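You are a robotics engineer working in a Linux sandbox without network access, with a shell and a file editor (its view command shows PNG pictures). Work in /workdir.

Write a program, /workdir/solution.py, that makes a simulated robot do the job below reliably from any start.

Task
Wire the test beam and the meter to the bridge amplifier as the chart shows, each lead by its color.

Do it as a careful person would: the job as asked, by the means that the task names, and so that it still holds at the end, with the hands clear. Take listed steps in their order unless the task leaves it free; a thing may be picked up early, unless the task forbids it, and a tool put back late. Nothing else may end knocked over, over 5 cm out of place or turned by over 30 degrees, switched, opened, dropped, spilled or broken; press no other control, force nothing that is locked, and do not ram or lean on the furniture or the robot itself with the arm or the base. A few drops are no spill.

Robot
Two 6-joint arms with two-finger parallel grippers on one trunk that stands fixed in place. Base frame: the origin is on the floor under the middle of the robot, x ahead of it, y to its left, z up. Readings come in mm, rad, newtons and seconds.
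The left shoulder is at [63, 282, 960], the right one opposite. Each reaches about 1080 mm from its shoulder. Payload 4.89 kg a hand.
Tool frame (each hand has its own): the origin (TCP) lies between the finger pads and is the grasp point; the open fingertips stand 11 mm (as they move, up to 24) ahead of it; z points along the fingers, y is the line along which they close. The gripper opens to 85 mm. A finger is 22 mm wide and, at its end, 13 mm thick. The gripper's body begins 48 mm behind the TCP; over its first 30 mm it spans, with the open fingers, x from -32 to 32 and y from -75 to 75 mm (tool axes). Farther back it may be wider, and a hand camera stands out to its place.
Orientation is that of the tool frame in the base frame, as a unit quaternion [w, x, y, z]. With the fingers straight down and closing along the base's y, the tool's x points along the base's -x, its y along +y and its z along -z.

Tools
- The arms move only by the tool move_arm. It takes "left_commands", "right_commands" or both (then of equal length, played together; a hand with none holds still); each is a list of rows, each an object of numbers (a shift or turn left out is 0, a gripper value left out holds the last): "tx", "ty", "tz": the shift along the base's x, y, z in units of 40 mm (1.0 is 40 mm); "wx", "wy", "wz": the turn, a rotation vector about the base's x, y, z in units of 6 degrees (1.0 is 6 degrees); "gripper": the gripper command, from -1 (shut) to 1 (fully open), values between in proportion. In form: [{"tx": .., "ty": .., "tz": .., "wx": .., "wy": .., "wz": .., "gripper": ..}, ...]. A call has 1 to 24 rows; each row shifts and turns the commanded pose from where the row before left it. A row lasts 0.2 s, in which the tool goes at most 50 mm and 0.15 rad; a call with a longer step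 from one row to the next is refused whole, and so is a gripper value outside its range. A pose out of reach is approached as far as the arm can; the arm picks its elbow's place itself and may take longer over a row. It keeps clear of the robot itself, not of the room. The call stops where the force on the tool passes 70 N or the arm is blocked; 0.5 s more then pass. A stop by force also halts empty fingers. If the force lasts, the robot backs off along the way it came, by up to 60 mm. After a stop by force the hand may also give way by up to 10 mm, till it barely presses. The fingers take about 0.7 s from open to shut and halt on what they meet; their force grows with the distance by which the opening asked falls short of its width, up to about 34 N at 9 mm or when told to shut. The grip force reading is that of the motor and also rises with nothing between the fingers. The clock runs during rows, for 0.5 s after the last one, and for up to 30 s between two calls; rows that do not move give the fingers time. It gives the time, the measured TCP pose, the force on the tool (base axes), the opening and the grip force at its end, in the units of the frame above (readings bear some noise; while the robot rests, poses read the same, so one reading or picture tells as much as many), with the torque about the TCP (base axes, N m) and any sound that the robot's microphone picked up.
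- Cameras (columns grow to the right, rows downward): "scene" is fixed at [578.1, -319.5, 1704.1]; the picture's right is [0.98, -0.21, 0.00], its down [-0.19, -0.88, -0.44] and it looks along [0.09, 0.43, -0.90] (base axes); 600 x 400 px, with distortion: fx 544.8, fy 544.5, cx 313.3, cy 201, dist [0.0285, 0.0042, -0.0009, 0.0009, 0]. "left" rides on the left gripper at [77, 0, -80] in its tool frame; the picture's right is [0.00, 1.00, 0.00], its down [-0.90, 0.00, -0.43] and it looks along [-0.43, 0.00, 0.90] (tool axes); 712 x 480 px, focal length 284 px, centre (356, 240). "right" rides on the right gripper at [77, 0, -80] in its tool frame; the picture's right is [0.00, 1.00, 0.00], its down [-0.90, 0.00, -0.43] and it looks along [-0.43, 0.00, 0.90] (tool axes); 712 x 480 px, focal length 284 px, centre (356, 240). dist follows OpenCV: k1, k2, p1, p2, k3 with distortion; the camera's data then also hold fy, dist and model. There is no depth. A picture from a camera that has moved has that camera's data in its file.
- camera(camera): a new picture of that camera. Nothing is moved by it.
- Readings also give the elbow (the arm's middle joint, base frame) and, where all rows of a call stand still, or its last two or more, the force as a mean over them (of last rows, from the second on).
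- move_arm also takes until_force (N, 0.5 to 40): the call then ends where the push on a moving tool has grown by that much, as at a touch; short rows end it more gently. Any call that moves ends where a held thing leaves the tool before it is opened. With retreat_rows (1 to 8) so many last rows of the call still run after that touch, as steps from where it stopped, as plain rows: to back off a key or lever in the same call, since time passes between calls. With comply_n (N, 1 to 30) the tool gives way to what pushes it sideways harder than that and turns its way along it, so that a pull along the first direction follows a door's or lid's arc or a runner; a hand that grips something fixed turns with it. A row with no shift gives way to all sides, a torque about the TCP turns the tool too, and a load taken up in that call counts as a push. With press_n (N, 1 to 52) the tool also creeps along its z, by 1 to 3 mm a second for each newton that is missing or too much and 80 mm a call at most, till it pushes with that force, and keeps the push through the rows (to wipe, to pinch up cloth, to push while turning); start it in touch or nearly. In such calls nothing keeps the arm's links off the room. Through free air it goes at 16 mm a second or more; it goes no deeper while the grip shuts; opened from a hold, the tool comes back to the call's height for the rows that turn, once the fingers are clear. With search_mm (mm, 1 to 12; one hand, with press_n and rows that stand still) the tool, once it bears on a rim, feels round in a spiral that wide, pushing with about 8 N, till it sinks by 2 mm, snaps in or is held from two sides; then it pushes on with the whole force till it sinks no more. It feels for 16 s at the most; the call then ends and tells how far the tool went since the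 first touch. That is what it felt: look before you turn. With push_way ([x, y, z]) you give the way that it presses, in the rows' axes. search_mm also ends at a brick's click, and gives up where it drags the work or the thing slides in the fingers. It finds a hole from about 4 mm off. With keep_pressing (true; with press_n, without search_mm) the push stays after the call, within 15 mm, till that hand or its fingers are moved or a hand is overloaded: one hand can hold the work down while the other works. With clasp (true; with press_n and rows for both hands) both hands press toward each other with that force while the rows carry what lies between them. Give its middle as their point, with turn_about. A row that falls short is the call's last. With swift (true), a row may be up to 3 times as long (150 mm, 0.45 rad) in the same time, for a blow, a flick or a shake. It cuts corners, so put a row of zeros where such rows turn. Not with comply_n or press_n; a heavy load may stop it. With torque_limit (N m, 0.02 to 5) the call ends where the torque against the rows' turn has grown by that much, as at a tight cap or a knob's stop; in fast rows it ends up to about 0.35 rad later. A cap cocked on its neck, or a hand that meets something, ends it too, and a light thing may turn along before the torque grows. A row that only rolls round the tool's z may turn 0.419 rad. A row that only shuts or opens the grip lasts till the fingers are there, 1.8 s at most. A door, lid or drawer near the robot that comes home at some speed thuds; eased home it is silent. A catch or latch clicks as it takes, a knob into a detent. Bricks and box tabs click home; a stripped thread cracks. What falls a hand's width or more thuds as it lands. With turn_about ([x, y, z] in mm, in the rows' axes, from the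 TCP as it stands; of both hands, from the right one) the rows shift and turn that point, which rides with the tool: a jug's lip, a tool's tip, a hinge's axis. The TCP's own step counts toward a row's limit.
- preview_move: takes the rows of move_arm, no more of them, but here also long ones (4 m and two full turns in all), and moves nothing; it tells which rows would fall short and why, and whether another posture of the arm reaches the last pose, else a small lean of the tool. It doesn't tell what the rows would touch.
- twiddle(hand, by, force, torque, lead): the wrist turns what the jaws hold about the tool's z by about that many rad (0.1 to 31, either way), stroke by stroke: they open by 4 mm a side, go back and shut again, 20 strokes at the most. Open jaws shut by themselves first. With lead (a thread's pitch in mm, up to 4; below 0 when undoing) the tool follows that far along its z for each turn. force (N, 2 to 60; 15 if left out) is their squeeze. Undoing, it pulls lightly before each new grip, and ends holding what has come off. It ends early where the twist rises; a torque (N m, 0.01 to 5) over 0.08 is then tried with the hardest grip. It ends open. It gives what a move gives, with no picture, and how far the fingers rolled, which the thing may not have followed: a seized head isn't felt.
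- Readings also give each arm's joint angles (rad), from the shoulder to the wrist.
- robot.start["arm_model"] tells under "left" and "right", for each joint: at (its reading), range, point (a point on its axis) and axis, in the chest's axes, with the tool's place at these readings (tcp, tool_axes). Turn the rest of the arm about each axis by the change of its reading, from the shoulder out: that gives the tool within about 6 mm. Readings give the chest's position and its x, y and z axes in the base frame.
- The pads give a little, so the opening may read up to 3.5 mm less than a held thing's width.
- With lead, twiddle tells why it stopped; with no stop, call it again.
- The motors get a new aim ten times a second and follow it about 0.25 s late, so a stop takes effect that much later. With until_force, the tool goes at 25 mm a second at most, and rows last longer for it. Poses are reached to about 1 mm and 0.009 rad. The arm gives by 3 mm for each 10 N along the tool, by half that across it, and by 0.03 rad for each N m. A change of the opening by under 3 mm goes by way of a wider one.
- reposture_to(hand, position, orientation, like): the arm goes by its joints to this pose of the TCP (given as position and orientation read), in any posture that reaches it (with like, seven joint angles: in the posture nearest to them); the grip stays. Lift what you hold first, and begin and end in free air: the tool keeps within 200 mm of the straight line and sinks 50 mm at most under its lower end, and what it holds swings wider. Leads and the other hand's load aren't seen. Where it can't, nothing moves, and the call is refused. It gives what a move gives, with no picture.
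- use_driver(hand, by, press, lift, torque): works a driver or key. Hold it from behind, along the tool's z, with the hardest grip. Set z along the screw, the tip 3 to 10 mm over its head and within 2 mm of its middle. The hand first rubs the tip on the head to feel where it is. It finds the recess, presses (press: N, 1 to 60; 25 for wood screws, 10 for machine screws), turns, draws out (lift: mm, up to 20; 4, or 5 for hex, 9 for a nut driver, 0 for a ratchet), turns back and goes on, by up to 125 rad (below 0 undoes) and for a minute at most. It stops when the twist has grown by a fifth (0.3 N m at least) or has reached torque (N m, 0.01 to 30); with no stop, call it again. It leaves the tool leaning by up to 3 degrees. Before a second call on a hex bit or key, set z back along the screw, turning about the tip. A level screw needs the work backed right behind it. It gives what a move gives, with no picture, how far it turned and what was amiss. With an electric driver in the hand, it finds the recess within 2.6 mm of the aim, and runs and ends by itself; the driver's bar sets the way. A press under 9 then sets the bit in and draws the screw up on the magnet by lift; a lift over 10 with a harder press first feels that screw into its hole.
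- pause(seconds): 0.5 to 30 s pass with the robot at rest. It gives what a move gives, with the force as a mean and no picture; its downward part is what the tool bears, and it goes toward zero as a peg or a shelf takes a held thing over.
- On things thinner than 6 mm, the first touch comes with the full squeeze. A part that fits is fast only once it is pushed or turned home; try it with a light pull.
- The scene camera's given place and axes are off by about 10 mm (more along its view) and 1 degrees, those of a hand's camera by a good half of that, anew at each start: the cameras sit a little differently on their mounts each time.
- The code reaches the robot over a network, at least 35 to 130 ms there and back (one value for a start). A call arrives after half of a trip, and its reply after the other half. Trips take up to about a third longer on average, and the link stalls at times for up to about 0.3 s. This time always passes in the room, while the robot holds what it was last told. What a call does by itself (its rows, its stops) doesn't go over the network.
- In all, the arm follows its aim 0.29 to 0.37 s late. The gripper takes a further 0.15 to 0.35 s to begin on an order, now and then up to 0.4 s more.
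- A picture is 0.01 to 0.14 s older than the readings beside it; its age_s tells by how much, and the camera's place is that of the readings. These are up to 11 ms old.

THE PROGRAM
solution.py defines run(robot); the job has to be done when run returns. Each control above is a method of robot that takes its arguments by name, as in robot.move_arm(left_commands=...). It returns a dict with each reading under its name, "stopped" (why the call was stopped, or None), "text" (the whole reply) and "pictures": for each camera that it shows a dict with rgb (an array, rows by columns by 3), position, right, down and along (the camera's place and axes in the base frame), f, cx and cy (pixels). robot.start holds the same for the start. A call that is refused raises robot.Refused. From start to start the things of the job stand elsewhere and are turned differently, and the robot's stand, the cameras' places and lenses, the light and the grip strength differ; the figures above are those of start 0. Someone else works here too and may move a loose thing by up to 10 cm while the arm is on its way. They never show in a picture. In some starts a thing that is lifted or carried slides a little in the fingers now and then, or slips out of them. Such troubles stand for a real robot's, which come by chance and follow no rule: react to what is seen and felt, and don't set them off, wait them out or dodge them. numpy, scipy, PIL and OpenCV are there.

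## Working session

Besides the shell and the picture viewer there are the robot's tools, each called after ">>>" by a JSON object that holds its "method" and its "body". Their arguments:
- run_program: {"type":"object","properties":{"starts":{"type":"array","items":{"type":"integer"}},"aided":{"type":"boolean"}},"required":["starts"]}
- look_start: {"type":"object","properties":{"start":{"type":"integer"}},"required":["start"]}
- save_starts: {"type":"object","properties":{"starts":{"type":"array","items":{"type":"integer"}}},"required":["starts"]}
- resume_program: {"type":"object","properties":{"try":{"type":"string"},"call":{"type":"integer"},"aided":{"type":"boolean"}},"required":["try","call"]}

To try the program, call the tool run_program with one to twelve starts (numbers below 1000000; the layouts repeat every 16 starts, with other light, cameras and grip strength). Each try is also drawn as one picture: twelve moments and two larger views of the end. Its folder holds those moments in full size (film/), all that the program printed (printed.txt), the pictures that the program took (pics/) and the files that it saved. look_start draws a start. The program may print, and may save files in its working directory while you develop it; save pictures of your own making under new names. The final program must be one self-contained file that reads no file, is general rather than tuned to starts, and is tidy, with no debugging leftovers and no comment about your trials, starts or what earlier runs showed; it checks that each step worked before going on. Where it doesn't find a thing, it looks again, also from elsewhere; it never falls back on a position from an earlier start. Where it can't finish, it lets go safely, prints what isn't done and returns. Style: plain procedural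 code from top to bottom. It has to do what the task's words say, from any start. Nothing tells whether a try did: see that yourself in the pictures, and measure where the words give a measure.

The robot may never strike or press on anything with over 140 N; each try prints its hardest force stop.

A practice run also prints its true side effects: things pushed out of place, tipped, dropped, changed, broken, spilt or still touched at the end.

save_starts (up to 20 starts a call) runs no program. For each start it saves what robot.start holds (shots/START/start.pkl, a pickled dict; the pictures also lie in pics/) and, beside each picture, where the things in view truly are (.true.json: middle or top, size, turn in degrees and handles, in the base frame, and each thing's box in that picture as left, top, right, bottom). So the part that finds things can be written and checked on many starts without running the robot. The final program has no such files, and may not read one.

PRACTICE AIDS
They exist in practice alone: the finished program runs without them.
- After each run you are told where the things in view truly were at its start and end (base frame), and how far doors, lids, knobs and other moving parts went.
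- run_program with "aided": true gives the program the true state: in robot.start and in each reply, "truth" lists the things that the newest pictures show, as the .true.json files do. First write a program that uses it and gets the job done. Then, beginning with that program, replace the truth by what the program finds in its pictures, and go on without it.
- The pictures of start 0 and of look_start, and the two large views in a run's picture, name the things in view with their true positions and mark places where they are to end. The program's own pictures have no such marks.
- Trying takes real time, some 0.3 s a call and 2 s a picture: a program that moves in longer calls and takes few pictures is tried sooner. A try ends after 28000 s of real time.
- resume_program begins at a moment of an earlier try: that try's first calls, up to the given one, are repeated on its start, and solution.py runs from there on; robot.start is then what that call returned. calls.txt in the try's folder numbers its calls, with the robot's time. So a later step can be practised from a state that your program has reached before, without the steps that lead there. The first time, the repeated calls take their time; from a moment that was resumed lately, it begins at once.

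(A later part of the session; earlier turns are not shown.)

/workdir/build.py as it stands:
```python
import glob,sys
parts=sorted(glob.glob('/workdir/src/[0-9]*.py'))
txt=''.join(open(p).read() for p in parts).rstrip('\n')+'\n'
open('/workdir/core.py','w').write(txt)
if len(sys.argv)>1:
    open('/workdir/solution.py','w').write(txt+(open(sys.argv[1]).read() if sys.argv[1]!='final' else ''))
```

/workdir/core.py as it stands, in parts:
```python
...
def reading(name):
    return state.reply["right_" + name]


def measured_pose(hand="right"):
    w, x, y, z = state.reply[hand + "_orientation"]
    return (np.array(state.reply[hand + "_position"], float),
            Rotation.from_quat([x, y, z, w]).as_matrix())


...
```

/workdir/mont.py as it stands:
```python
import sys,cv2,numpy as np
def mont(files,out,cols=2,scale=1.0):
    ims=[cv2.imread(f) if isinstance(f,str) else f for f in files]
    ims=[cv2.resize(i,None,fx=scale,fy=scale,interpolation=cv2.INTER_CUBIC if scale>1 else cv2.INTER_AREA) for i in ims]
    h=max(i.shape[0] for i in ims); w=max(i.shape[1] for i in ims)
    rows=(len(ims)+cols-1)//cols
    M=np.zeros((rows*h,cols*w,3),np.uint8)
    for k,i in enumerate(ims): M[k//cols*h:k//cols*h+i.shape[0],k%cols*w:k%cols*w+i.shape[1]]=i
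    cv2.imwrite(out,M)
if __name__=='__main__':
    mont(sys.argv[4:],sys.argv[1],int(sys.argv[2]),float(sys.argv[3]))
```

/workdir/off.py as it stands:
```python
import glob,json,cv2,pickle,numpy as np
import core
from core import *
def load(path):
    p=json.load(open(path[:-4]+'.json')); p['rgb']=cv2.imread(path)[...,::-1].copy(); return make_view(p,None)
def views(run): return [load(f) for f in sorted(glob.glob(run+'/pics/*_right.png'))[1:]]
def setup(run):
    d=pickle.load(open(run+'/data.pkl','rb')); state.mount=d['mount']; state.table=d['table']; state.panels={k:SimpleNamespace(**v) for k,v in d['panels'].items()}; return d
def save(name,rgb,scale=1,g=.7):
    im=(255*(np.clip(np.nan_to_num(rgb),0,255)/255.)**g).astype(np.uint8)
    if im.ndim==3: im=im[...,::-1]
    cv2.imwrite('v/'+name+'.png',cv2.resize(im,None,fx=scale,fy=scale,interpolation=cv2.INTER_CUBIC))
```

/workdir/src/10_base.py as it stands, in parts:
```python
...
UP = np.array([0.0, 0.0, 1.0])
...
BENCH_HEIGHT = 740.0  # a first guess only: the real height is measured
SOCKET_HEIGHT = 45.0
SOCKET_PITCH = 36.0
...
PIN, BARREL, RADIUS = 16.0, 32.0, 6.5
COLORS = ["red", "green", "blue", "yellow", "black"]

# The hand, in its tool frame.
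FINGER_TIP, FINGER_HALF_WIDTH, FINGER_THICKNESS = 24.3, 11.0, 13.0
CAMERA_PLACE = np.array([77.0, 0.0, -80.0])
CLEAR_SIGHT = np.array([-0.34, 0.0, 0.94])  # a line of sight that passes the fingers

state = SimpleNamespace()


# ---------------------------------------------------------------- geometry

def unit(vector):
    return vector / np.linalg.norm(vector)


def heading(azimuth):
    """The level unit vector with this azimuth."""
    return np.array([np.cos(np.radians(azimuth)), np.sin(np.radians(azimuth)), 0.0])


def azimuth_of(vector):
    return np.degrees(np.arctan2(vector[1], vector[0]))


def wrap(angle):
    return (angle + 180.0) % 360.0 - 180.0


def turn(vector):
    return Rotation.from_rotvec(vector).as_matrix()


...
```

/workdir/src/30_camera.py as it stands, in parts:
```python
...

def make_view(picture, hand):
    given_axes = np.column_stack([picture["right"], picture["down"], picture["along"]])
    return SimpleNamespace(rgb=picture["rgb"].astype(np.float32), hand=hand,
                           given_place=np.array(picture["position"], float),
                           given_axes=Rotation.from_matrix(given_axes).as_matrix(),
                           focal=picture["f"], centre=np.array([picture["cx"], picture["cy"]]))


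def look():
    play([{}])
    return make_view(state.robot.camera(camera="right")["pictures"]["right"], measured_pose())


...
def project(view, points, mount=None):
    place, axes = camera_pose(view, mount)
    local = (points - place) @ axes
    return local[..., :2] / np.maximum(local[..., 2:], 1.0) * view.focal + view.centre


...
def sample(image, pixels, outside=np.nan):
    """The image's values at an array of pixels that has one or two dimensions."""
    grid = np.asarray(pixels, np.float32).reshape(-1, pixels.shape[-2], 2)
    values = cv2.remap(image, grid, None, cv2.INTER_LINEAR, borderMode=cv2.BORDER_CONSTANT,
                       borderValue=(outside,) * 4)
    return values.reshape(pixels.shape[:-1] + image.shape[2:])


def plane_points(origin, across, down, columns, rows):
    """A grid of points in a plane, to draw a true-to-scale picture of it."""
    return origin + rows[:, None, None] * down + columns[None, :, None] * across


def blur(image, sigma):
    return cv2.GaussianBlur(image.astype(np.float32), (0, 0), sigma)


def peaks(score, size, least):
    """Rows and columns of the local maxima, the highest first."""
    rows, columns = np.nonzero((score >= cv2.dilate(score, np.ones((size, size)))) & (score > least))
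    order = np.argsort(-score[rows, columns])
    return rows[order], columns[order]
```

View /workdir/v/m.png

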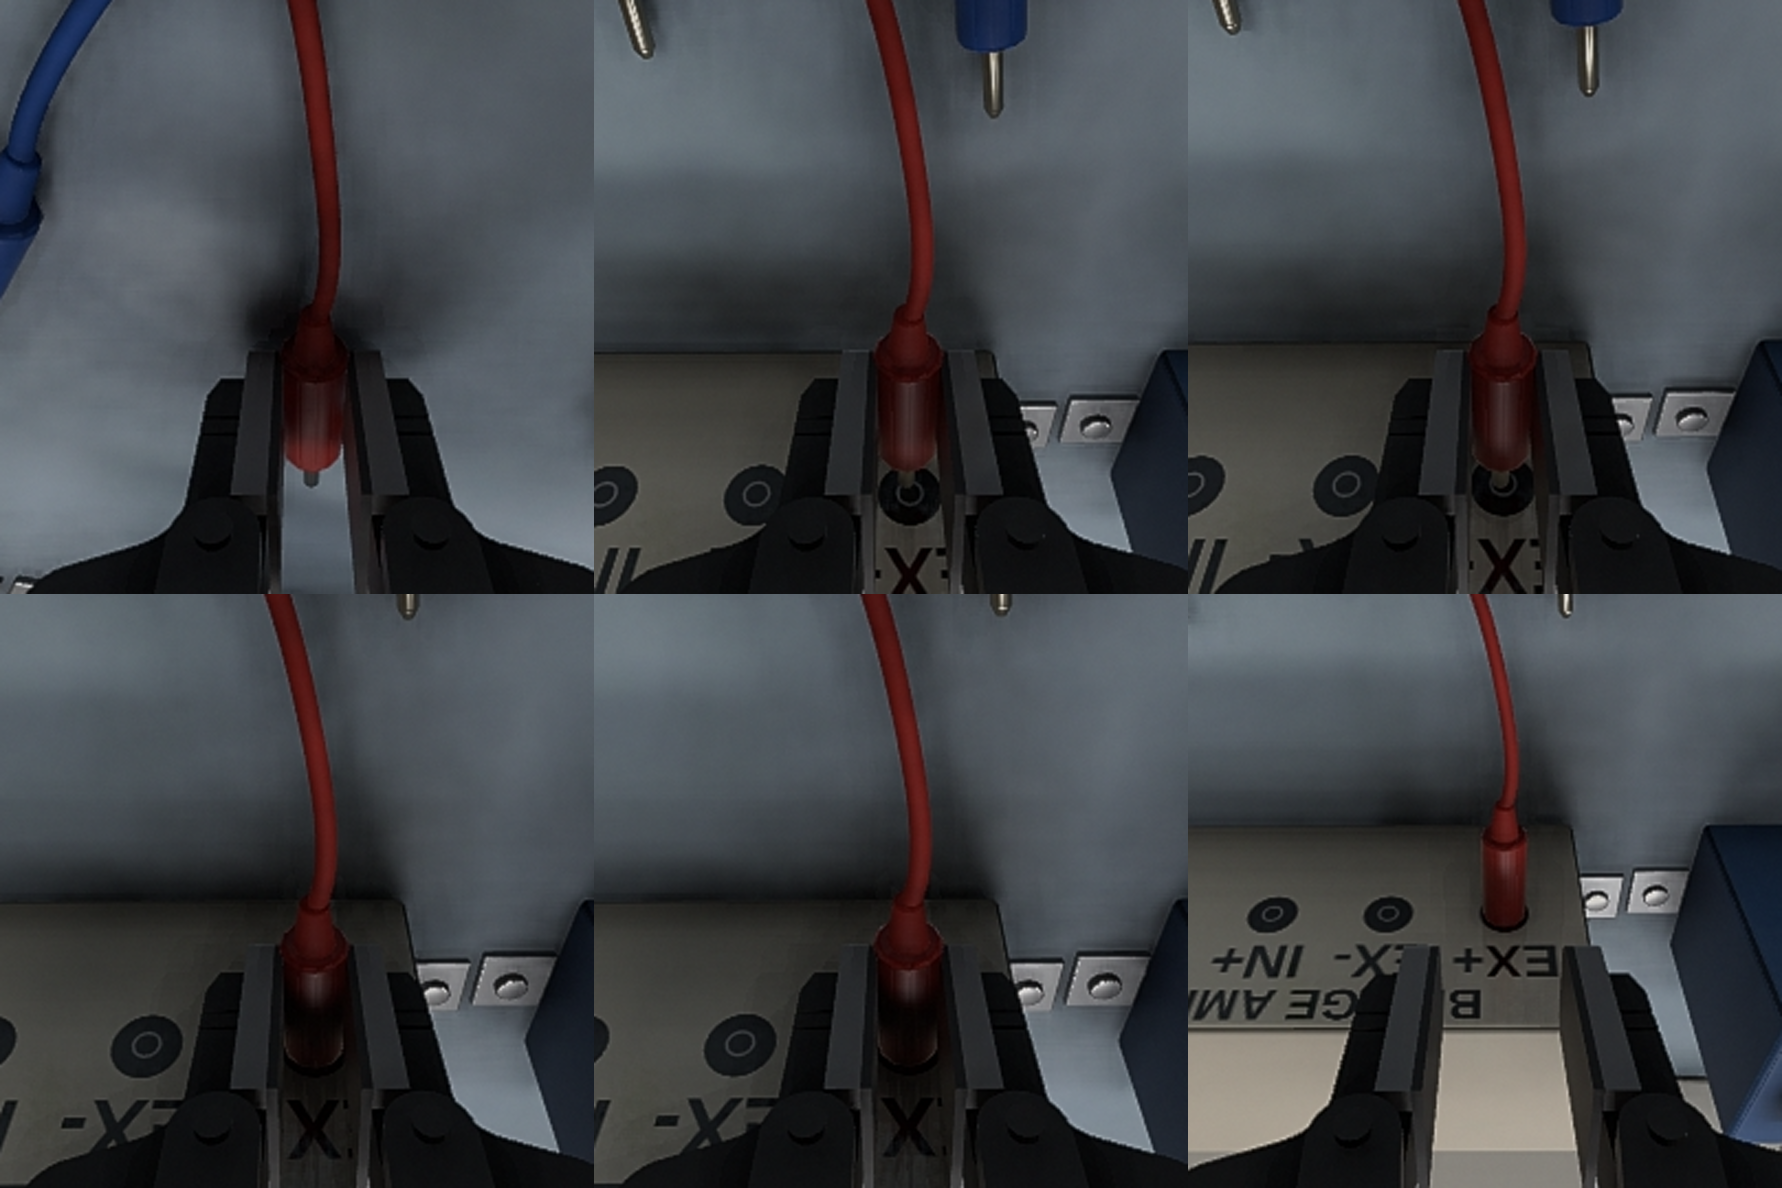

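```bash
cd /workdir && cat > src/50_plugs.py <<'EOF'


# ---------------------------------------------------------------- plugs in pictures

def bench_color(view):
    """The bench's color in this picture, taken from in front of the panels."""
    ahead = heading(state.azimuth)
    grid = plane_points(np.r_[state.middle[:2], state.table], np.cross(ahead, UP), -ahead,
                        np.arange(-300.0, 340.0, 3.0), np.arange(30.0, 200.0, 3.0))
    pixels = project(view, grid)
    colors = sample(view.rgb, pixels)[pixels[..., 1] < FINGER_ROW]
    colors = colors[~np.isnan(colors[:, 0])]
    if len(colors) < 100:
        colors = view.rgb[:FINGER_ROW:4, ::4].reshape(-1, 3)
    brightness = colors.sum(1)
    return np.median(colors[brightness >= np.percentile(brightness, 40)], axis=0)


def color_maps(view):
    """For each lead's color, how much each pixel looks like it, from 0 to 1."""
    if not hasattr(view, "maps"):
        ratio = blur(view.rgb, 0.6) / bench_color(view)
        light = ratio.mean(2)
        tint = (ratio - light[..., None]) / (light[..., None] + 0.03)
        strength = np.linalg.norm(tint, axis=2) + 1e-6
        view.maps = {}
        for color, typical in TINTS.items():
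            along = tint @ unit(np.array(typical, np.float32))
            view.maps[color] = (ramp(along / np.linalg.norm(typical), 0.15, 0.6)
                                * ramp(along / strength, 0.7, 0.88) * ramp(light, 0.04, 0.1))
        view.maps["black"] = ramp(ratio.max(2), 0.68, 0.42) * ramp(strength, 0.45, 0.3)
    return view.maps


def ramp(values, zero, one):
    return np.clip((values - zero) / (one - zero), 0.0, 1.0).astype(np.float32)


def outline(view, plug, part):
    """The pixels of both rims of a round part of the plug, given as (place, radius) pairs."""
    side = unit(np.cross(plug.axis, UP))
    angles = np.radians(np.arange(0, 360, 15))[:, None]
    ring = np.cos(angles) * side + np.sin(angles) * np.cross(side, plug.axis)
    return project(view, np.concatenate([plug.middle + along * plug.axis + radius * ring
                                         for along, radius in part]))


def draw(outlines, corner, size):
    """A window of the picture with these convex outlines filled, with soft edges."""
    fine = np.zeros((size[1] * 4, size[0] * 4), np.uint8)
    for pixels in outlines:
        points = np.clip((pixels - corner + 0.5) * 4 - 0.5, -2000, 2000)
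        cv2.fillConvexPoly(fine, cv2.convexHull(np.int32(np.round(points * 16))), 255, cv2.LINE_AA, 4)
    return cv2.resize(fine, tuple(size), interpolation=cv2.INTER_AREA).astype(np.float32) / 255


def plug_window(view, plug):
    """The window about a plug, its color map there and the pixels that tell where the plug is."""
    near = outline(view, plug, NEAR_PART)
    limit = np.array(view.rgb.shape[1::-1])
    corner = np.clip(near.min(0).astype(int) - 2, 0, limit - 2)
    size = np.clip(near.max(0).astype(int) + 3, corner + 2, limit) - corner
    window = np.s_[corner[1]:corner[1] + size[1], corner[0]:corner[0] + size[0]]
    maps = color_maps(view)
    others = np.max([maps[color][window] for color in TINTS if color != plug.color], axis=0)
    unsure = draw([outline(view, plug, PIN_PART), outline(view, plug, CABLE_PART)]
                  + finger_outlines(view), corner, size)
    weight = draw([near], corner, size) * (1 - unsure) * (1 - others)
    return corner, size, maps[plug.color][window], weight


def plug_shape(view, plug, corner, size):
    return blur(draw([outline(view, plug, BARREL_PART), outline(view, plug, SLEEVE_PART)], corner, size), 0.8)


def finger_outlines(view):
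    """The outlines of both fingers and of the knuckles behind them."""
    place, axes = view.hand
    boxes = [((-12.5, 12.5), (-0.7, 9.0), (-16.0, FINGER_TIP + 1.5)),
             ((-14.0, 14.0), (4.0, 17.0), (-20.0, FINGER_TIP - 2.0)),
             ((-22.0, 22.0), (1.0, 70.0), (-45.0, -8.0))]
    return [project(view, place + np.array([[x, side * (view.gap / 2 + y), z]
                                            for x in xs for y in ys for z in zs]) @ axes.T)
            for xs, ys, zs in boxes for side in (-1, 1)]


def fit_plug(view, guess, changed, steps):
    """Fit a plug's outline to the picture; changed(guess, values) gives the plugs to choose from."""
    plug, values = guess, np.zeros(len(steps))
    for _ in range(3):
        corner, size, seen, weight = plug_window(view, plug)

        def misses(values):
            return (weight * (plug_shape(view, changed(guess, values), corner, size) - seen)).ravel()

        for _ in range(4):
            slopes = np.array([(misses(values + step) - misses(values - step)) / 2
                               for step in np.diag(steps)])
            change = np.linalg.solve(slopes @ slopes.T + 0.05 * np.eye(len(steps)), slopes @ misses(values))
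            values = values - np.clip(change, -3, 3) * steps
        plug = changed(guess, values)
    plug.match = plug_match(view, plug)
    return plug


def plug_match(view, plug):
    """The share of the plug's outline that has its color, less the share of its surroundings."""
    corner, size, seen, weight = plug_window(view, plug)
    shape = plug_shape(view, plug, corner, size)
    inside, outside = weight * (shape > 0.8), weight * (shape < 0.1)
    if inside.sum() < 0.4 * (shape > 0.8).sum() + 5:
        return 0.0
    return (seen * inside).sum() / inside.sum() - (seen * outside).sum() / (outside.sum() + 1)


def slid_on_bench(plug, values):
    return SimpleNamespace(color=plug.color, middle=plug.middle + np.r_[values[:2], 0.0],
                           axis=turn(UP * np.radians(values[2])) @ plug.axis)


def spot_plugs(view, color, around, reach):
    """The plugs of this color that lie on the bench within reach of a point, the plainest first."""
    step, ticks = 1.5, np.arange(-reach, reach, 1.5)
    grid = plane_points(np.r_[around[:2], state.table + RADIUS], heading(0), heading(90), ticks, ticks)
    pixels = project(view, grid)
    hidden = draw(finger_outlines(view), np.zeros(2), view.rgb.shape[1::-1])
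    plan = sample(color_maps(view)[color] * (1 - hidden), pixels, 0.0)
    plan[(grid - state.middle) @ heading(state.azimuth) > 30.0] = 0
    x, y = np.meshgrid(*[np.arange(-30, 31) * step] * 2)
    azimuths, scores = np.arange(0, 360, 15), []
    for ahead in map(heading, azimuths):
        along, side = x * ahead[0] + y * ahead[1], np.abs(y * ahead[0] - x * ahead[1])
        barrel = (np.abs(along) < BARREL / 2) & (side < RADIUS - 1)
        sleeve = (along < -BARREL / 2 - 4) & (along > -BARREL / 2 - 16) & (side < 2.5)
        beside = (np.abs(along) < BARREL / 2 + 10) & (side > RADIUS + 2) & (side < RADIUS + 7)
        before = (along > BARREL / 2 + 5) & (along < BARREL / 2 + 16) & (side < RADIUS)
        kernel = sum(share * part / part.sum() for share, part in
                     ((0.85, barrel), (0.15, sleeve), (-0.7, beside), (-0.3, before)))
        scores.append(cv2.filter2D(plan, -1, kernel.astype(np.float32), borderType=cv2.BORDER_CONSTANT))
    plugs = []
    for row, column in list(zip(*peaks(np.max(scores, axis=0), 7, 0.5)))[:6]:
        azimuth = azimuths[np.argmax([score[row, column] for score in scores])]
        guess = SimpleNamespace(color=color, middle=grid[row, column], axis=heading(azimuth))
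        plugs.append(fit_plug(view, guess, slid_on_bench, np.array([0.5, 0.5, 2.0])))
    return plugs
EOF
python3 - <<'EOF'
import re
p='/workdir/src/10_base.py'; s=open(p).read()
s=s.replace('''COLORS = ["red", "green", "blue", "yellow", "black"]
''','''COLORS = ["red", "green", "blue", "yellow", "black"]
TINTS = {"red": (0.8, -0.36, -0.44), "green": (-0.2, 0.38, -0.18),  # against the bench's color
         "blue": (-0.35, -0.1, 0.45), "yellow": (0.45, 0.14, -0.59)}

# A plug's round parts, as (place along it, radius) at both ends, from the barrel's middle.
BARREL_PART = ((-16.0, RADIUS), (16.0, RADIUS))
SLEEVE_PART = ((-28.0, 3.0), (-16.0, 4.3))
PIN_PART = ((20.0, 3.0), (34.0, 3.0))
CABLE_PART = ((-42.0, 7.0), (-29.0, 4.0))
NEAR_PART = ((-28.0, 11.0), (22.0, 11.0))
''')
s=s.replace('''CAMERA_PLACE =''','''FINGER_ROW = 285  # the hand shows in its own camera's pictures below this row
CAMERA_PLACE =''')
open(p,'w').write(s)
p='/workdir/src/30_camera.py'; s=open(p).read()
s=s.replace("def make_view(picture, hand):","def make_view(picture, hand, gap):").replace("hand=hand,","hand=hand, gap=gap,")
s=s.replace('''    return make_view(state.robot.camera(camera="right")["pictures"]["right"], measured_pose())''','''    picture = state.robot.camera(camera="right")["pictures"]["right"]
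    return make_view(picture, measured_pose(), reading("finger_gap"))''')
open(p,'w').write(s)
p='/workdir/off.py'; s=open(p).read()
s=s.replace("make_view(p,None)","make_view(p,None,85.)").replace("; return d","; state.middle=np.mean([p.middle for p in state.panels.values()],0); state.azimuth=np.mean([p.azimuth for p in state.panels.values()]); return d")
open(p,'w').write(s)
EOF
python3 build.py
cat > t4.py <<'EOF'
from off import *
import time
for run in sorted(glob.glob('runs/00[78]_*')):
    d=setup(run)
    truth=[t for t in d['data'][1]['truth'] if 'plug' in t['name']]
    for e in d['data'][1:2]+d['data'][5:6]:
        v=make_view(e['pic'],e['hand'],e['gap']); t0=time.time(); out=[]
        for c in COLORS:
            for p in spot_plugs(v,c,state.middle-120*heading(90),450):
                cen=p.middle+8*p.axis
                own=[t for t in truth if c in t['name']]
                t=min(own,key=lambda t:np.linalg.norm(t['centre']-cen)) if own else None
                if t is None or np.linalg.norm(t['centre']-cen)>12: out.append('FALSE %s %.2f %s'%(c,p.match,cen.round()))
                else:
                    er=cen-t['centre']; out.append('%s %.2f %+.1f %+.1f %+.0f'%(c[:3],p.match,er@np.cross(p.axis,UP),er@p.axis,wrap(azimuth_of(p.axis)-90-((t['yaw']+90)%180-90))))
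        print(run[-7:],e['tag'][:5],len(truth),'%.1fs'%(time.time()-t0),' | '.join(out))
EOF
python3 t4.py
```

```text
start16 over 9 5.8s red 0.99 -1.2 +0.5 -0 | red 0.99 -1.0 +0.5 -1 | gre 0.99 -1.0 +1.5 +0 | gre 0.99 -0.3 +0.8 -0 | blu 1.00 -1.0 +0.5 +0 | blu 1.00 -0.6 +0.5 +0 | FALSE blue 0.40 [598. 114. 745.] | FALSE blue 0.42 [553. 128. 745.] | FALSE blue 0.41 [510. 129. 745.] | FALSE blue 0.43 [593. 134. 745.] | yel 0.99 -1.2 +1.8 -1 | FALSE yellow 0.82 [891.  -7. 745.] | FALSE yellow 0.32 [948.  89. 745.] | FALSE yellow 0.28 [946.  40. 745.] | FALSE yellow 0.29 [947.  33. 745.] | FALSE yellow 0.26 [973. -52. 745.] | bla 0.90 +0.7 -0.0 -0 | bla 0.89 +0.9 +0.1 -1 | FALSE black 0.18 [955. 137. 745.] | FALSE black 0.15 [243.  33. 745.] | FALSE black 0.19 [239.  31. 745.] | FALSE black 0.70 [966. 106. 745.]
start16 hover 9 5.8s red 0.94 -1.4 +1.1 +0 | gre 0.96 -1.0 +1.9 -0 | gre 0.97 -0.2 +1.1 -1 | FALSE green 0.87 [855.   2. 745.] | FALSE green 0.33 [ 884. -103.  745.] | FALSE green 0.29 [857. -36. 745.] | blu 0.95 -0.8 +0.9 +1 | blu 0.96 -1.2 +0.9 +0 | FALSE blue 0.91 [733. -28. 745.] | FALSE blue 0.89 [663. -19. 745.] | FALSE blue 0.78 [468. 115. 745.] | FALSE blue 0.00 [604. 105. 745.] | yel 0.97 -0.7 +1.6 -2 | FALSE yellow 0.27 [955.  46. 745.] | FALSE yellow 0.24 [968. -28. 745.] | FALSE yellow 0.87 [891.  -3. 745.] | FALSE yellow 0.22 [894. -65. 745.] | FALSE yellow 0.25 [907. -82. 745.] | FALSE black 0.00 [608. 127. 745.] | FALSE black 0.00 [847.  19. 745.]
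start17 over 9 5.1s red 0.97 -0.3 +0.5 -0 | red 0.97 -0.1 +0.0 -0 | gre 0.97 -0.5 -0.0 +0 | gre 0.98 +0.1 -0.6 -0 | blu 0.98 +0.1 -0.5 +1 | blu 0.99 +0.1 -0.4 -0 | FALSE blue 0.47 [506. 125. 746.] | FALSE blue 0.48 [464. 126. 746.] | FALSE blue 0.41 [550. 114. 746.] | FALSE blue 0.45 [426. 125. 746.] | yel 0.99 +0.2 -0.4 -0 | FALSE yellow 0.31 [898.  90. 746.] | bla 0.94 +1.0 -1.9 +0 | bla 0.91 +0.8 -1.1 +1 | FALSE black 0.17 [906. 137. 746.] | FALSE black 0.00 [152. 128. 746.] | FALSE black 0.00 [153. 128. 746.] | FALSE black 0.00 [155. 128. 746.]
start17 hover 9 5.6s red 0.95 -0.4 +0.7 -0 | red 0.96 -0.0 +0.1 -1 | FALSE red 0.88 [618. -55. 746.] | gre 0.96 +1.5 +1.0 -4 | FALSE green 0.30 [806. -27. 746.] | FALSE green 0.36 [826. -59. 746.] | FALSE green 0.31 [ 743. -104.  746.] | blu 0.98 +0.5 +1.2 -1 | blu 0.99 +0.6 +0.7 -1 | FALSE blue 0.97 [673.  -3. 746.] | FALSE blue 0.96 [605.  19. 746.] | FALSE blue 0.96 [417. 111. 746.] | FALSE blue 0.00 [467. 129. 746.] | yel 0.00 +0.6 -10.8 -0 | FALSE yellow 0.30 [844. -53. 746.] | bla 0.92 -0.1 -3.6 +1 | bla 0.86 -0.0 -2.6 +4 | FALSE black 0.83 [405. -46. 746.] | FALSE black 0.89 [464. -11. 746.] | FALSE black 0.48 [417. -65. 746.] | FALSE black 0.00 [731.  10. 746.]
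start18 over 9 5.5s red 0.96 +1.1 +0.4 +1 | red 0.96 +0.8 +1.2 +0 | gre 0.98 +1.4 +0.2 -1 | gre 0.97 +1.0 -0.0 -0 | blu 0.98 +1.6 +0.1 -1 | blu 0.97 +1.1 +0.3 -0 | FALSE blue 0.49 [456.  27. 745.] | FALSE blue 0.49 [414.  29. 745.] | FALSE blue 0.38 [500.  15. 745.] | FALSE blue 0.44 [375.  28. 745.] | yel 0.99 +1.6 +0.9 -1 | FALSE yellow 0.33 [851.  -9. 745.] | bla 0.89 +3.4 +1.9 -2 | bla 0.92 +3.2 +1.8 -1 | FALSE black 0.55 [ 167. -137.  745.] | FALSE black 0.16 [852.  35. 745.] | FALSE black 0.11 [107.  29. 745.] | FALSE black 0.12 [107.  29. 745.]
start18 hover 9 5.8s red 0.97 +1.5 +1.9 -1 | red 0.94 +1.4 +1.4 -1 | FALSE red 0.84 [ 492. -120.  745.] | FALSE red 0.25 [ 496. -236.  745.] | FALSE red 0.22 [ 485. -159.  745.] | FALSE blue 0.00 [463.  29. 745.] | FALSE blue 0.38 [372.  14. 745.] | blu 0.60 +3.9 -11.1 -5 | FALSE blue 0.26 [ 614. -167.  745.] | FALSE blue 0.00 [375.  27. 745.] | FALSE blue 0.35 [ 622. -124.  745.] | bla 0.91 +1.3 -0.8 +0 | FALSE black 0.59 [ 199. -148.  745.] | bla 0.78 +2.8 -2.8 +3 | FALSE black 0.64 [166. -37. 745.] | FALSE black 0.58 [166. -25. 745.] | FALSE black 0.25 [160.  23. 745.]
start19 over 9 5.6s red 1.00 +0.3 -1.2 +0 | red 0.99 +0.8 -0.9 -0 | gre 0.99 +0.6 -0.8 +0 | gre 0.99 +0.2 -1.4 -1 | blu 1.00 +0.6 -1.3 -1 | blu 1.00 +0.8 -0.9 -0 | FALSE blue 0.40 [501. -37. 745.] | FALSE blue 0.45 [455. -23. 745.] | FALSE blue 0.37 [412. -22. 745.] | FALSE blue 0.44 [495. -17. 745.] | yel 1.00 +0.8 -0.9 -1 | FALSE yellow 0.31 [849. -62. 745.] | FALSE yellow 0.25 [ 863. -204.  745.] | FALSE yellow 0.25 [ 864. -157.  745.] | FALSE black 0.53 [ 165. -199.  745.] | bla 0.78 +1.6 +0.0 -0 | FALSE black 0.13 [856. -14. 745.] | FALSE black 0.46 [ 196. -114.  745.] | FALSE black 0.00 [105. -23. 745.] | FALSE black 0.00 [102. -23. 745.]
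start19 hover 9 5.7s red 0.98 +1.8 +1.3 -2 | red 0.00 +0.7 -9.8 +1 | FALSE red 0.20 [ 505. -243.  745.] | gre 0.77 +1.1 -5.5 +1 | FALSE green 0.37 [ 682. -138.  745.] | gre 0.97 +1.3 -4.6 +112 | FALSE blue 0.76 [ 645. -169.  745.] | blu 0.98 +1.6 -0.0 -2 | FALSE blue 0.00 [438. -26. 745.] | FALSE blue 0.44 [367. -37. 745.] | FALSE blue 0.12 [368. -24. 745.] | FALSE blue 0.35 [432. -39. 745.] | bla 0.91 +0.1 -1.9 +0 | FALSE black 0.59 [ 199. -181.  745.] | FALSE black 0.90 [ 370. -167.  745.] | FALSE black 0.00 [134. -29. 745.] | bla 0.67 +1.5 -3.4 +3 | FALSE black 0.08 [136. -29. 745.]
start20 over 9 5.5s red 0.98 -0.5 -0.4 +0 | red 0.97 +0.0 -0.5 -0 | gre 0.99 +0.5 -1.0 -1 | gre 0.99 -0.1 -0.5 -0 | blu 0.99 -0.4 -0.8 +0 | blu 0.99 -0.4 -1.0 +1 | FALSE blue 0.48 [604. -24. 746.] | FALSE blue 0.50 [563. -23. 746.] | FALSE blue 0.49 [521. -23. 746.] | FALSE blue 0.47 [644. -14. 746.] | yel 1.00 +0.7 +0.0 -0 | FALSE yellow 0.88 [ 945. -123.  746.] | FALSE yellow 0.31 [999. -61. 746.] | bla 0.95 -0.3 -0.4 +1 | bla 0.93 +0.1 -0.2 +1 | FALSE black 0.84 [ 536. -167.  746.] | FALSE black 0.19 [1003.  -15.  746.] | FALSE black 0.05 [251. -22. 746.] | FALSE black 0.05 [252. -23. 746.]
start20 hover 9 5.2s red 0.96 -0.4 -0.1 +0 | red 0.95 +0.4 -0.1 -1 | FALSE red 0.85 [ 643. -174.  746.] | blu 0.96 -0.1 -0.4 -0 | FALSE blue 0.51 [509. -19. 746.] | FALSE blue 0.65 [603. -40. 746.] | FALSE blue 0.50 [656. -30. 746.] | FALSE blue 0.62 [653. -38. 746.] | FALSE blue 0.48 [646. -41. 746.] | bla 0.89 -0.6 -1.3 +1 | bla 0.90 -0.4 -1.1 -1 | FALSE black 0.85 [ 470. -195.  746.] | FALSE black 0.86 [ 535. -166.  746.] | FALSE black 0.74 [ 346. -176.  746.] | FALSE black 0.00 [251. -23. 746.]
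start21 over 9 4.9s red 0.97 -0.3 -0.2 -0 | red 0.98 -0.8 -0.7 +0 | gre 0.98 -0.2 +0.6 -1 | gre 0.97 -0.5 -0.4 -0 | blu 0.99 -0.4 -0.0 -0 | blu 0.99 -0.8 +0.3 -0 | FALSE blue 0.43 [553. 127. 745.] | FALSE blue 0.44 [512. 127. 745.] | FALSE blue 0.36 [599. 115. 745.] | FALSE blue 0.43 [594. 135. 745.] | yel 0.99 -0.6 +0.8 -0 | FALSE yellow 0.31 [948.  90. 745.] | bla 0.90 +1.8 -0.5 -0 | FALSE black 0.17 [956. 137. 745.] | bla 0.88 +1.3 +0.5 +0 | FALSE black 0.37 [914. 129. 745.] | FALSE black 0.11 [250.  32. 745.] | FALSE black 0.17 [246.  31. 745.]
start21 hover 9 5.2s red 0.94 +0.4 +0.2 -2 | red 0.00 -0.4 +0.8 -1 | FALSE red 0.87 [596. -20. 745.] | FALSE red 0.25 [ 581. -122.  745.] | FALSE blue 0.00 [557. 126. 745.] | FALSE blue 0.45 [467. 113. 745.] | FALSE blue 0.13 [469. 124. 745.] | FALSE blue 0.30 [651. -77. 745.] | FALSE blue 0.36 [662.   4. 745.] | FALSE blue 0.29 [546. 112. 745.] | bla 0.90 +0.2 -1.9 +0 | FALSE black 0.87 [446. -26. 745.] | bla 0.72 +1.5 -3.9 +3 | FALSE black 0.48 [374. -26. 745.] | FALSE black 0.42 [352. -62. 745.]
start22 over 9 5.7s red 0.99 +0.4 +0.1 +0 | red 1.00 +0.6 +0.5 -0 | gre 0.99 +1.5 -0.3 -1 | gre 0.99 +0.7 -0.9 -0 | blu 1.00 +1.0 -0.6 +1 | blu 0.99 +0.7 -0.7 +0 | FALSE blue 0.38 [455.  27. 745.] | FALSE blue 0.40 [414.  27. 745.] | FALSE blue 0.38 [500.  13. 745.] | FALSE blue 0.38 [495.  38. 745.] | yel 1.00 +1.4 +0.9 -0 | FALSE yellow 0.26 [ 902. -105.  745.] | FALSE yellow 0.24 [ 901. -143.  745.] | FALSE yellow 0.29 [848. -28. 745.] | FALSE yellow 0.29 [848. -17. 745.] | FALSE yellow 0.26 [893. -87. 745.] | bla 0.87 +1.9 -0.3 -1 | bla 0.88 +2.0 -0.5 +0 | FALSE black 0.54 [ 166. -167.  745.] | FALSE black 0.15 [858.  37. 745.] | FALSE black 0.10 [109.  28. 745.] | FALSE black 0.11 [108.  27. 745.]
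start22 hover 9 5.1s red 0.96 +0.8 +0.2 -0 | red 0.97 +1.4 +0.6 -2 | red 0.97 +1.4 +0.6 -2 | FALSE red 0.73 [ 596. -158.  745.] | FALSE red 0.27 [ 534. -216.  745.] | FALSE green 0.87 [ 695. -118.  745.] | blu 0.98 +1.2 -0.3 -0 | FALSE blue 0.00 [485.  27. 745.] | blu 0.75 +3.1 -9.3 -6 | FALSE blue 0.38 [406.  12. 745.] | FALSE blue 0.00 [407.  26. 745.] | FALSE blue 0.30 [476.  12. 745.] | bla 0.93 +0.6 -1.6 -0 | FALSE black 0.79 [199. -78. 745.] | bla 0.80 +1.3 -3.1 +4 | FALSE black 0.49 [168.  -8. 745.] | FALSE black 0.36 [166.  29. 745.] | FALSE black 0.35 [166.  30. 745.]
start23 over 9 5.0s red 0.93 +0.6 +0.5 +0 | red 0.94 +0.4 +0.5 +0 | gre 0.95 +0.9 +0.7 -1 | gre 0.94 +0.8 +0.9 +0 | blu 0.96 +1.0 -0.2 +1 | blu 0.96 +0.7 +0.1 +1 | FALSE blue 0.50 [506. -23. 745.] | FALSE blue 0.48 [465. -22. 745.] | FALSE blue 0.39 [551. -34. 745.] | FALSE blue 0.50 [547. -14. 745.] | yel 0.99 +1.0 +0.6 -0 | FALSE yellow 0.30 [901. -59. 745.] | bla 0.89 +1.9 +0.8 +0 | bla 0.89 +2.0 +0.5 +0 | FALSE black 0.12 [898. -15. 745.] | FALSE black 0.63 [919. -47. 745.] | FALSE black 0.52 [ 246. -117.  745.] | FALSE black 0.00 [154. -20. 745.]
start23 hover 9 4.9s red 0.94 +0.5 +1.5 +1 | red 0.94 +0.2 +1.3 -0 | FALSE red 0.26 [ 630. -271.  745.] | gre 0.93 +1.1 +2.0 -2 | FALSE green 0.84 [ 715. -169.  745.] | blu 0.95 +0.8 +1.3 +0 | blu 0.97 +0.5 +1.0 -0 | FALSE blue 0.94 [ 593. -138.  745.] | FALSE blue 0.00 [421. -24. 745.] | FALSE blue 0.00 [514. -24. 745.] | FALSE blue 0.36 [514. -33. 745.] | FALSE black 0.00 [306. -24. 745.] | bla 0.90 +1.2 -0.6 +0 | bla 0.85 +1.6 -1.7 +2 | FALSE black 0.81 [ 444. -227.  745.] | FALSE black 0.00 [155. -22. 745.] | FALSE black 0.00 [152. -22. 745.]
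start24 over 9 4.9s red 0.97 +0.4 +1.1 -0 | red 0.95 +0.2 +1.3 +1 | gre 0.98 +0.5 +1.0 -0 | gre 0.98 +0.3 +1.5 -1 | blu 0.99 +0.4 +1.0 +0 | blu 0.99 -0.5 +0.8 +1 | FALSE blue 0.50 [554.  26. 745.] | FALSE blue 0.47 [512.  27. 745.] | FALSE blue 0.41 [601.  15. 745.] | FALSE blue 0.46 [596.  35. 745.] | yel 0.99 +0.6 +2.0 +0 | FALSE yellow 0.29 [949. -10. 745.] | bla 0.86 +1.1 +2.3 -1 | FALSE black 0.16 [955.  38. 745.] | bla 0.83 +1.8 +0.7 -1 | FALSE black 0.37 [915.  31. 745.] | FALSE black 0.41 [294. -94. 745.] | FALSE black 0.40 [292. -94. 745.]
start24 hover 9 5.3s red 0.94 +2.0 +3.2 -3 | FALSE red 0.28 [635. -92. 745.] | FALSE red 0.21 [ 636. -140.  745.] | blu 0.62 +1.1 +9.1 -61 | FALSE blue 0.08 [494.  29. 745.] | FALSE blue 0.15 [468.  27. 745.] | FALSE blue 0.44 [467.  15. 745.] | FALSE blue 0.29 [467.  34. 745.] | bla 0.94 -0.6 -0.5 -3 | bla 0.90 +0.3 +0.3 -1 | FALSE black 0.44 [ 297. -173.  745.] | FALSE black 0.18 [232. -88. 745.] | FALSE black 0.44 [ 292. -171.  745.] | FALSE black 0.38 [ 295. -143.  745.]
start25 over 9 5.4s red 0.96 -1.0 -0.0 -0 | red 0.96 -0.5 -0.4 +1 | gre 0.97 -0.5 -0.2 +0 | gre 0.97 +0.3 -0.9 -1 | blu 0.98 -0.1 -0.6 -1 | blu 0.97 -0.8 -0.1 +0 | FALSE blue 0.46 [605. 127. 745.] | FALSE blue 0.47 [564. 127. 745.] | FALSE blue 0.46 [525. 125. 745.] | FALSE blue 0.37 [649. 114. 745.] | yel 0.99 -0.6 +0.2 -1 | FALSE yellow 0.29 [998.  90. 745.] | bla 0.95 +0.9 -0.4 -1 | bla 0.96 -0.3 -0.7 +0 | FALSE black 0.13 [1000.  135.  745.] | FALSE black 0.37 [962. 129. 745.] | FALSE black 0.11 [277.  27. 745.] | FALSE black 0.45 [343. -51. 745.]
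start25 hover 9 5.0s red 0.93 -0.4 -0.2 -1 | FALSE red 0.90 [578.   2. 745.] | FALSE blue 0.21 [678. 132. 745.] | FALSE blue 0.46 [517. 113. 745.] | FALSE blue 0.27 [517. 115. 745.] | FALSE blue 0.35 [651. 112. 745.] | FALSE blue 0.40 [654. 114. 745.] | bla 0.96 -1.0 -1.0 -1 | bla 0.92 -1.3 -1.2 -1 | FALSE black 0.92 [424.  29. 745.] | FALSE black 0.88 [493.  33. 745.] | FALSE black 0.28 [342. -66. 745.] | FALSE black 0.36 [345. -65. 745.]
start26 over 9 5.2s red 0.97 -0.4 -0.2 -0 | red 0.97 -0.9 -0.7 -0 | gre 0.99 -0.3 -0.7 -1 | gre 0.99 -0.4 -0.3 -0 | blu 0.99 -0.5 -0.4 +0 | blu 1.00 -0.2 -0.4 +1 | FALSE blue 0.45 [604.  26. 746.] | FALSE blue 0.40 [649.  14. 746.] | FALSE blue 0.42 [562.  27. 746.] | FALSE blue 0.43 [644.  37. 746.] | yel 0.99 -0.3 -0.4 -0 | FALSE yellow 0.28 [998. -13. 746.] | bla 0.97 -0.0 +0.2 -1 | bla 0.94 -0.0 -0.2 +1 | FALSE black 0.83 [ 479. -202.  746.] | FALSE black 0.19 [1008.   36.  746.] | FALSE black 0.47 [346. -97. 746.] | FALSE black 0.37 [964.  28. 746.]
start26 hover 9 4.1s FALSE blue 0.91 [692. -24. 746.] | bla 0.82 -1.8 -2.5 -3 | bla 0.84 -0.9 -1.4 -1 | FALSE black 0.78 [ 477. -203.  746.] | FALSE black 0.00 [251. -72. 746.] | FALSE black 0.52 [ 346. -207.  746.] | FALSE black 0.73 [ 543. -179.  746.]
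start27 over 9 5.3s red 0.99 -0.9 +1.2 +1 | red 1.00 -1.2 +1.0 -0 | gre 0.99 -1.8 +0.6 -0 | gre 0.99 -1.6 +0.6 -1 | blu 1.00 -1.3 +0.7 -0 | blu 1.00 -0.9 +0.5 +0 | FALSE blue 0.40 [503. 128. 745.] | FALSE blue 0.38 [461. 128. 745.] | FALSE blue 0.37 [547. 114. 745.] | yel 1.00 -1.2 +0.8 -1 | FALSE yellow 0.34 [897.  88. 745.] | FALSE yellow 0.27 [836. -69. 745.] | bla 0.91 -0.7 +1.0 -0 | bla 0.94 -0.8 +1.0 -0 | FALSE black 0.86 [523.  19. 745.] | FALSE black 0.21 [904. 137. 745.] | FALSE black 0.00 [150. 129. 745.] | FALSE black 0.00 [153. 129. 745.]
start27 hover 9 5.4s red 0.97 -0.9 +1.2 +0 | red 0.97 -1.1 +1.2 -1 | gre 0.95 -1.6 +1.0 -1 | blu 0.97 -1.1 +0.7 -0 | blu 0.98 -1.3 +0.8 -1 | FALSE blue 0.65 [449. 110. 745.] | FALSE blue 0.88 [675.  28. 745.] | FALSE blue 0.40 [513. 113. 745.] | FALSE blue 0.19 [555. 126. 745.] | FALSE black 0.55 [886. 112. 745.] | FALSE black 0.60 [871. 106. 745.] | bla 0.70 +0.8 +0.7 -3 | FALSE black 0.62 [523.  17. 745.] | FALSE black 0.70 [456.  23. 745.] | bla 0.65 -0.8 +4.0 -2
start28 over 9 5.5s red 0.95 +0.9 -0.2 -0 | red 0.94 +0.3 -0.9 +0 | gre 0.95 +0.9 -0.7 -1 | gre 0.93 +0.6 +0.2 +0 | blu 0.97 +0.4 -0.9 +0 | blu 0.99 +0.4 -0.8 -0 | FALSE blue 0.54 [556. -25. 745.] | FALSE blue 0.53 [514. -24. 745.] | FALSE blue 0.41 [600. -35. 745.] | FALSE blue 0.47 [474. -24. 745.] | yel 0.99 +0.7 -0.0 -0 | FALSE yellow 0.29 [949. -59. 745.] | bla 0.90 +2.5 -0.4 +1 | FALSE black 0.15 [950. -15. 745.] | FALSE black 0.48 [ 296. -123.  745.] | FALSE black 0.00 [202. -22. 745.] | FALSE black 0.00 [203. -22. 745.] | FALSE black 0.00 [205. -22. 745.]
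start28 hover 9 5.3s FALSE red 0.81 [ 554. -205.  745.] | FALSE red 0.85 [ 625. -190.  745.] | gre 0.96 +3.3 +3.0 -2 | gre 0.96 +3.4 +3.3 -3 | FALSE green 0.67 [ 694. -147.  745.] | FALSE blue 0.97 [ 808. -102.  745.] | blu 0.89 -4.0 +1.5 +161 | FALSE blue 0.36 [477. -14. 745.] | blu 0.98 +1.8 -0.7 +4 | blu 0.47 -2.4 +2.7 +68 | FALSE blue 0.68 [ 733. -147.  745.] | bla 0.92 +0.5 -0.6 +0 | FALSE black 0.78 [245. -88. 745.] | bla 0.89 -0.7 -1.2 -1 | FALSE black 0.89 [406. -78. 745.] | FALSE black 0.55 [ 293. -116.  745.] | FALSE black 0.87 [ 465. -117.  745.]
start30 over 9 5.5s red 0.98 -0.3 -0.2 +0 | red 0.98 -0.1 -0.3 -1 | FALSE red 0.80 [ 747. -148.  745.] | FALSE red 0.78 [ 677. -148.  745.] | gre 0.99 -0.1 -0.4 -1 | gre 0.99 -0.8 -0.5 -0 | blu 0.99 -0.3 -1.3 +0 | blu 0.99 -0.1 -1.2 -0 | FALSE blue 0.46 [604.  77. 745.] | FALSE blue 0.40 [649.  64. 745.] | FALSE blue 0.40 [561.  78. 745.] | FALSE blue 0.45 [644.  86. 745.] | yel 0.99 -0.1 +0.3 -1 | FALSE yellow 0.31 [998.  40. 745.] | FALSE yellow 0.23 [1006.  -97.  745.] | bla 0.92 -0.2 +0.2 +0 | bla 0.95 -0.9 +0.1 +0 | FALSE black 0.18 [1007.   86.  745.] | FALSE black 0.15 [283.  10. 745.] | FALSE black 0.66 [1016.   54.  745.] | FALSE black 0.48 [346. -72. 745.]
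start30 hover 9 5.4s red 0.94 +0.5 -0.2 -1 | red 0.56 +3.8 +9.8 -36 | FALSE red 0.22 [ 669. -191.  745.] | FALSE red 0.23 [ 673. -181.  745.] | blu 0.98 +0.6 +1.2 -1 | FALSE blue 0.00 [627.  77. 745.] | FALSE blue 0.37 [535.  64. 745.] | FALSE blue 0.00 [534.  75. 745.] | FALSE blue 0.34 [620.  63. 745.] | FALSE blue 0.20 [630.  80. 745.] | bla 0.90 -0.7 -2.6 -1 | bla 0.89 -1.6 -2.8 -2 | FALSE black 0.87 [ 550. -103.  745.] | FALSE black 0.83 [ 620. -115.  745.] | FALSE black 0.46 [336. -21. 745.] | FALSE black 0.40 [ 614. -183.  745.]
```

```bash
cd /workdir && python3 - <<'EOF'
p='/workdir/src/50_plugs.py'; s=open(p).read()
old=s[s.index("def plug_window"):s.index("def plug_shape")]
new='''def plug_window(view, plug):
    """The window about a plug, its color map there and the pixels that tell where the plug is."""
    near = outline(view, plug, NEAR_PART)
    limit = np.array(view.rgb.shape[1::-1])
    corner = np.clip(near.min(0).astype(int) - 2, 0, limit - 2)
    size = np.clip(near.max(0).astype(int) + 3, corner + 2, limit) - corner
    window = np.s_[corner[1]:corner[1] + size[1], corner[0]:corner[0] + size[0]]
    maps = color_maps(view)
    seen, unsure = maps[plug.color][window], [outline(view, plug, CABLE_PART)] + finger_outlines(view)
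    if plug.color == "black":  # shadows and the pin are dark too
        unsure.append(outline(view, plug, PIN_PART))
        barrel = draw([outline(view, plug, BARREL_PART)], corner, size) > 0.5
        if barrel.any():
            level = min(np.median(view.light[window][barrel]), 0.5)
            seen = ramp(view.light[window], 1.45 * level + 0.1, level + 0.06)
    others = np.max([maps[color][window] for color in TINTS if color != plug.color], axis=0)
    weight = draw([near], corner, size) * (1 - draw(unsure, corner, size)) * (1 - others)
    return corner, size, seen, weight


'''
s=s.replace(old,new)
s=s.replace("        view.maps = {}\n","        view.maps, view.light = {}, light\n")
old=s[s.index("def plug_match"):s.index("def slid_on_bench")]
new='''def plug_match(view, plug):
    """The share of the plug's outline that has its color, less the share of its surroundings."""
    corner, size, seen, weight = plug_window(view, plug)
    shape = plug_shape(view, plug, corner, size)
    inside, outside = weight * (shape > 0.8), weight * (shape < 0.1)
    if inside.sum() < 0.4 * (shape > 0.8).sum() + 5:
        return 0.0
    return (seen * inside).sum() / inside.sum() - (seen * outside).sum() / (outside.sum() + 1)


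def tail_score(view, plug):
    """How much of the plug's color lies behind its barrel, where sleeve and cable are."""
    side = unit(np.cross(plug.axis, UP))
    fan = np.arange(22.0, 50.0, 2.0)[:, None, None] * (np.linspace(-0.25, 0.25, 15)[:, None] * side - plug.axis)
    values = sample(color_maps(view)[plug.color], project(view, plug.middle + fan), 0.0)
    return np.sort(values, axis=1)[:, -3:].mean()


'''
s=s.replace(old,new)
old=s[s.index("    plugs = []\n"):]
new='''    plugs = []
    for row, column in list(zip(*peaks(np.max(scores, axis=0), 7, 0.45)))[:8]:
        if any(np.linalg.norm(plug.middle - grid[row, column]) < 11.0 for plug in plugs):
            continue
        ahead = heading(azimuths[np.argmax([score[row, column] for score in scores])])
        fits = [fit_plug(view, SimpleNamespace(color=color, middle=grid[row, column], axis=axis),
                         slid_on_bench, np.array([0.5, 0.5, 2.0])) for axis in (ahead, -ahead)]
        plug = max(fits, key=lambda fit: fit.match + 0.2 * tail_score(view, fit))
        if plug.match > 0.6 and all(np.linalg.norm(plug.middle - each.middle) > 11.0 for each in plugs):
            plugs.append(plug)
    return sorted(plugs, key=lambda plug: -plug.match)
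'''
s=s.replace(old,new)
s=s.replace("@ heading(state.azimuth) > 30.0] = 0","@ heading(state.azimuth) > 0.0] = 0")
open(p,'w').write(s)
EOF
sed -i 's/^SOCKET_HEIGHT = 45.0/SOCKET_HEIGHT = 44.0/' src/10_base.py
python3 build.py
cat > t4.py <<'EOF'
from off import *
import time,sys
from multiprocessing import Pool
def job(run):
    cv2.setNumThreads(1)
    d=setup(run); state.table+=1; res=[]; msgs=[]
    truth=[t for t in d['data'][1]['truth'] if 'plug' in t['name']]
    for k,e in enumerate(d['data']):
        if k!=1 and not e['tag'].startswith('hover'): continue
        v=make_view(e['pic'],e['hand'],e['gap']); t0=time.time(); out=[]; n=0
        for c in COLORS if k==1 else [e['tag'][6:]]:
            for p in (spot_plugs(v,c,state.middle-120*heading(90),450) if k==1 else spot_plugs(v,c,e['hand'][0],60)):
                cen=p.middle+8*p.axis
                own=[t for t in truth if c in t['name']]
                t=min(own,key=lambda t:np.linalg.norm(t['centre']-cen)) if own else None
                if t is None or np.linalg.norm(t['centre']-cen)>6: out.append('FALSE %s %.2f %s %.0f tail %.2f'%(c,p.match,cen.round(),azimuth_of(p.axis),tail_score(v,p)))
                else:
                    n+=1; er=cen-t['centre']; res.append((k==1,c,p.match,er@np.cross(p.axis,UP),er@p.axis,wrap(azimuth_of(p.axis)-90-((t['yaw']+90)%180-90)),tail_score(v,p)))
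        if out or n<(9 if k==1 else 1): msgs.append('%s %s n=%d %s'%(run[-7:],e['tag'],n,' | '.join(out)))
    return res,msgs
if __name__=='__main__':
    R=Pool(2).map(job,sorted(glob.glob('runs/00[78]_*')))
    for r,m in R:
        for x in m: print(x)
    res=sum((r for r,m in R),[])
    for ov in (True,False):
        for c in COLORS:
            a=np.array([r[2:] for r in res if r[0]==ov and r[1]==c])
            if len(a): print(ov,c,len(a),'match min %.2f'%a[:,0].min(),'mean',a[:,1:4].mean(0).round(1),'sd',a[:,1:4].std(0).round(1),'max',np.abs(a[:,1:4]).max(0).round(1),'tail min %.2f'%a[:,4].min())
EOF
time python3 t4.py
```

```text
start17 hover black n=1 FALSE black 0.71 [399. -37. 747.] 123 tail 0.96
start28 over n=8 
start30 hover blue n=1 FALSE blue 0.80 [743. -41. 746.] 54 tail 0.94
True red 28 match min 0.93 mean [0.  0.1 0. ] sd [0.7 0.7 0.4] max [1.5 1.5 1. ] tail min 0.47
True green 28 match min 0.93 mean [-0.4 -0.2 -0.5] sd [0.8 0.8 0.5] max [2.1 1.8 1.2] tail min 0.51
True blue 28 match min 0.95 mean [-0.1 -0.4  0.1] sd [0.7 0.7 0.5] max [1.5 1.5 0.9] tail min 0.63
True yellow 14 match min 0.98 mean [-0.5  0.3 -0.5] sd [0.8 0.8 0.3] max [1.9 1.8 1.1] tail min 0.92
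True black 27 match min 0.87 mean [ 1.1  0.  -0. ] sd [1.1 0.9 0.7] max [3.7 2.  1.8] tail min 0.26
False red 12 match min 0.91 mean [ 0.  -0.8  0.1] sd [0.6 0.7 0.8] max [1.2 1.9 2.5] tail min 0.82
False blue 12 match min 0.93 mean [-0.4 -1.6  0.1] sd [0.6 0.5 0.3] max [1.2 2.4 0.6] tail min 0.84
False yellow 5 match min 0.95 mean [-0.2 -0.4  0.4] sd [0.8 0.7 0.3] max [1.3 1.  0.7] tail min 0.92
False black 21 match min 0.60 mean [ 0.2 -1.4  0.7] sd [1.2 1.3 2.6] max [3.1 4.3 8.2] tail min 0.81
real	1m11.952s
user	2m1.948s
sys	0m3.489s
```

```bash
cd /workdir && cat > t5.py <<'EOF'
from off import *
from mont import mont
import sys
def overlay(v,p,pad=14,scale=5,extra=None):
    corner,size,seen,w=plug_window(v,p)
    c0=np.maximum(corner-pad,0); c1=corner+size+pad
    im=(255*(v.rgb[c0[1]:c1[1],c0[0]:c1[0],::-1]/255)**.7).astype(np.uint8); im=cv2.resize(im,None,fx=scale,fy=scale,interpolation=cv2.INTER_CUBIC)
    for part in (BARREL_PART,SLEEVE_PART,((16,2),(32,2))):
        pts=(outline(v,p,part)-c0+.5)*scale-.5
        cv2.polylines(im,[cv2.convexHull(np.int32(pts.round()))],True,(0,255,255),1)
    if extra:
        for o in extra:
            cv2.polylines(im,[cv2.convexHull(np.int32(((o-c0+.5)*scale-.5).round()))],True,(255,255,0),1)
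    cv2.putText(im,'%.2f'%getattr(p,'match',0),(5,20),0,.6,(255,255,255),2)
    return im
if __name__=='__main__':
    ims=[]
    for run,col in [('007_start17','black'),('008_start30','blue'),('008_start27','black'),('008_start18','red'),('008_start26','black'),('008_start23','blue')]:
        d=setup('runs/'+run); state.table+=1
        for e in d['data']:
            if e['tag']=='hover '+col:
                v=make_view(e['pic'],e['hand'],e['gap'])
                for p in spot_plugs(v,col,e['hand'][0],60): ims.append(overlay(v,p,extra=finger_outlines(v),scale=4))
                break
    mont(ims,'v/m.png',5)
EOF
python3 t5.py
```

```text
(no output)
```

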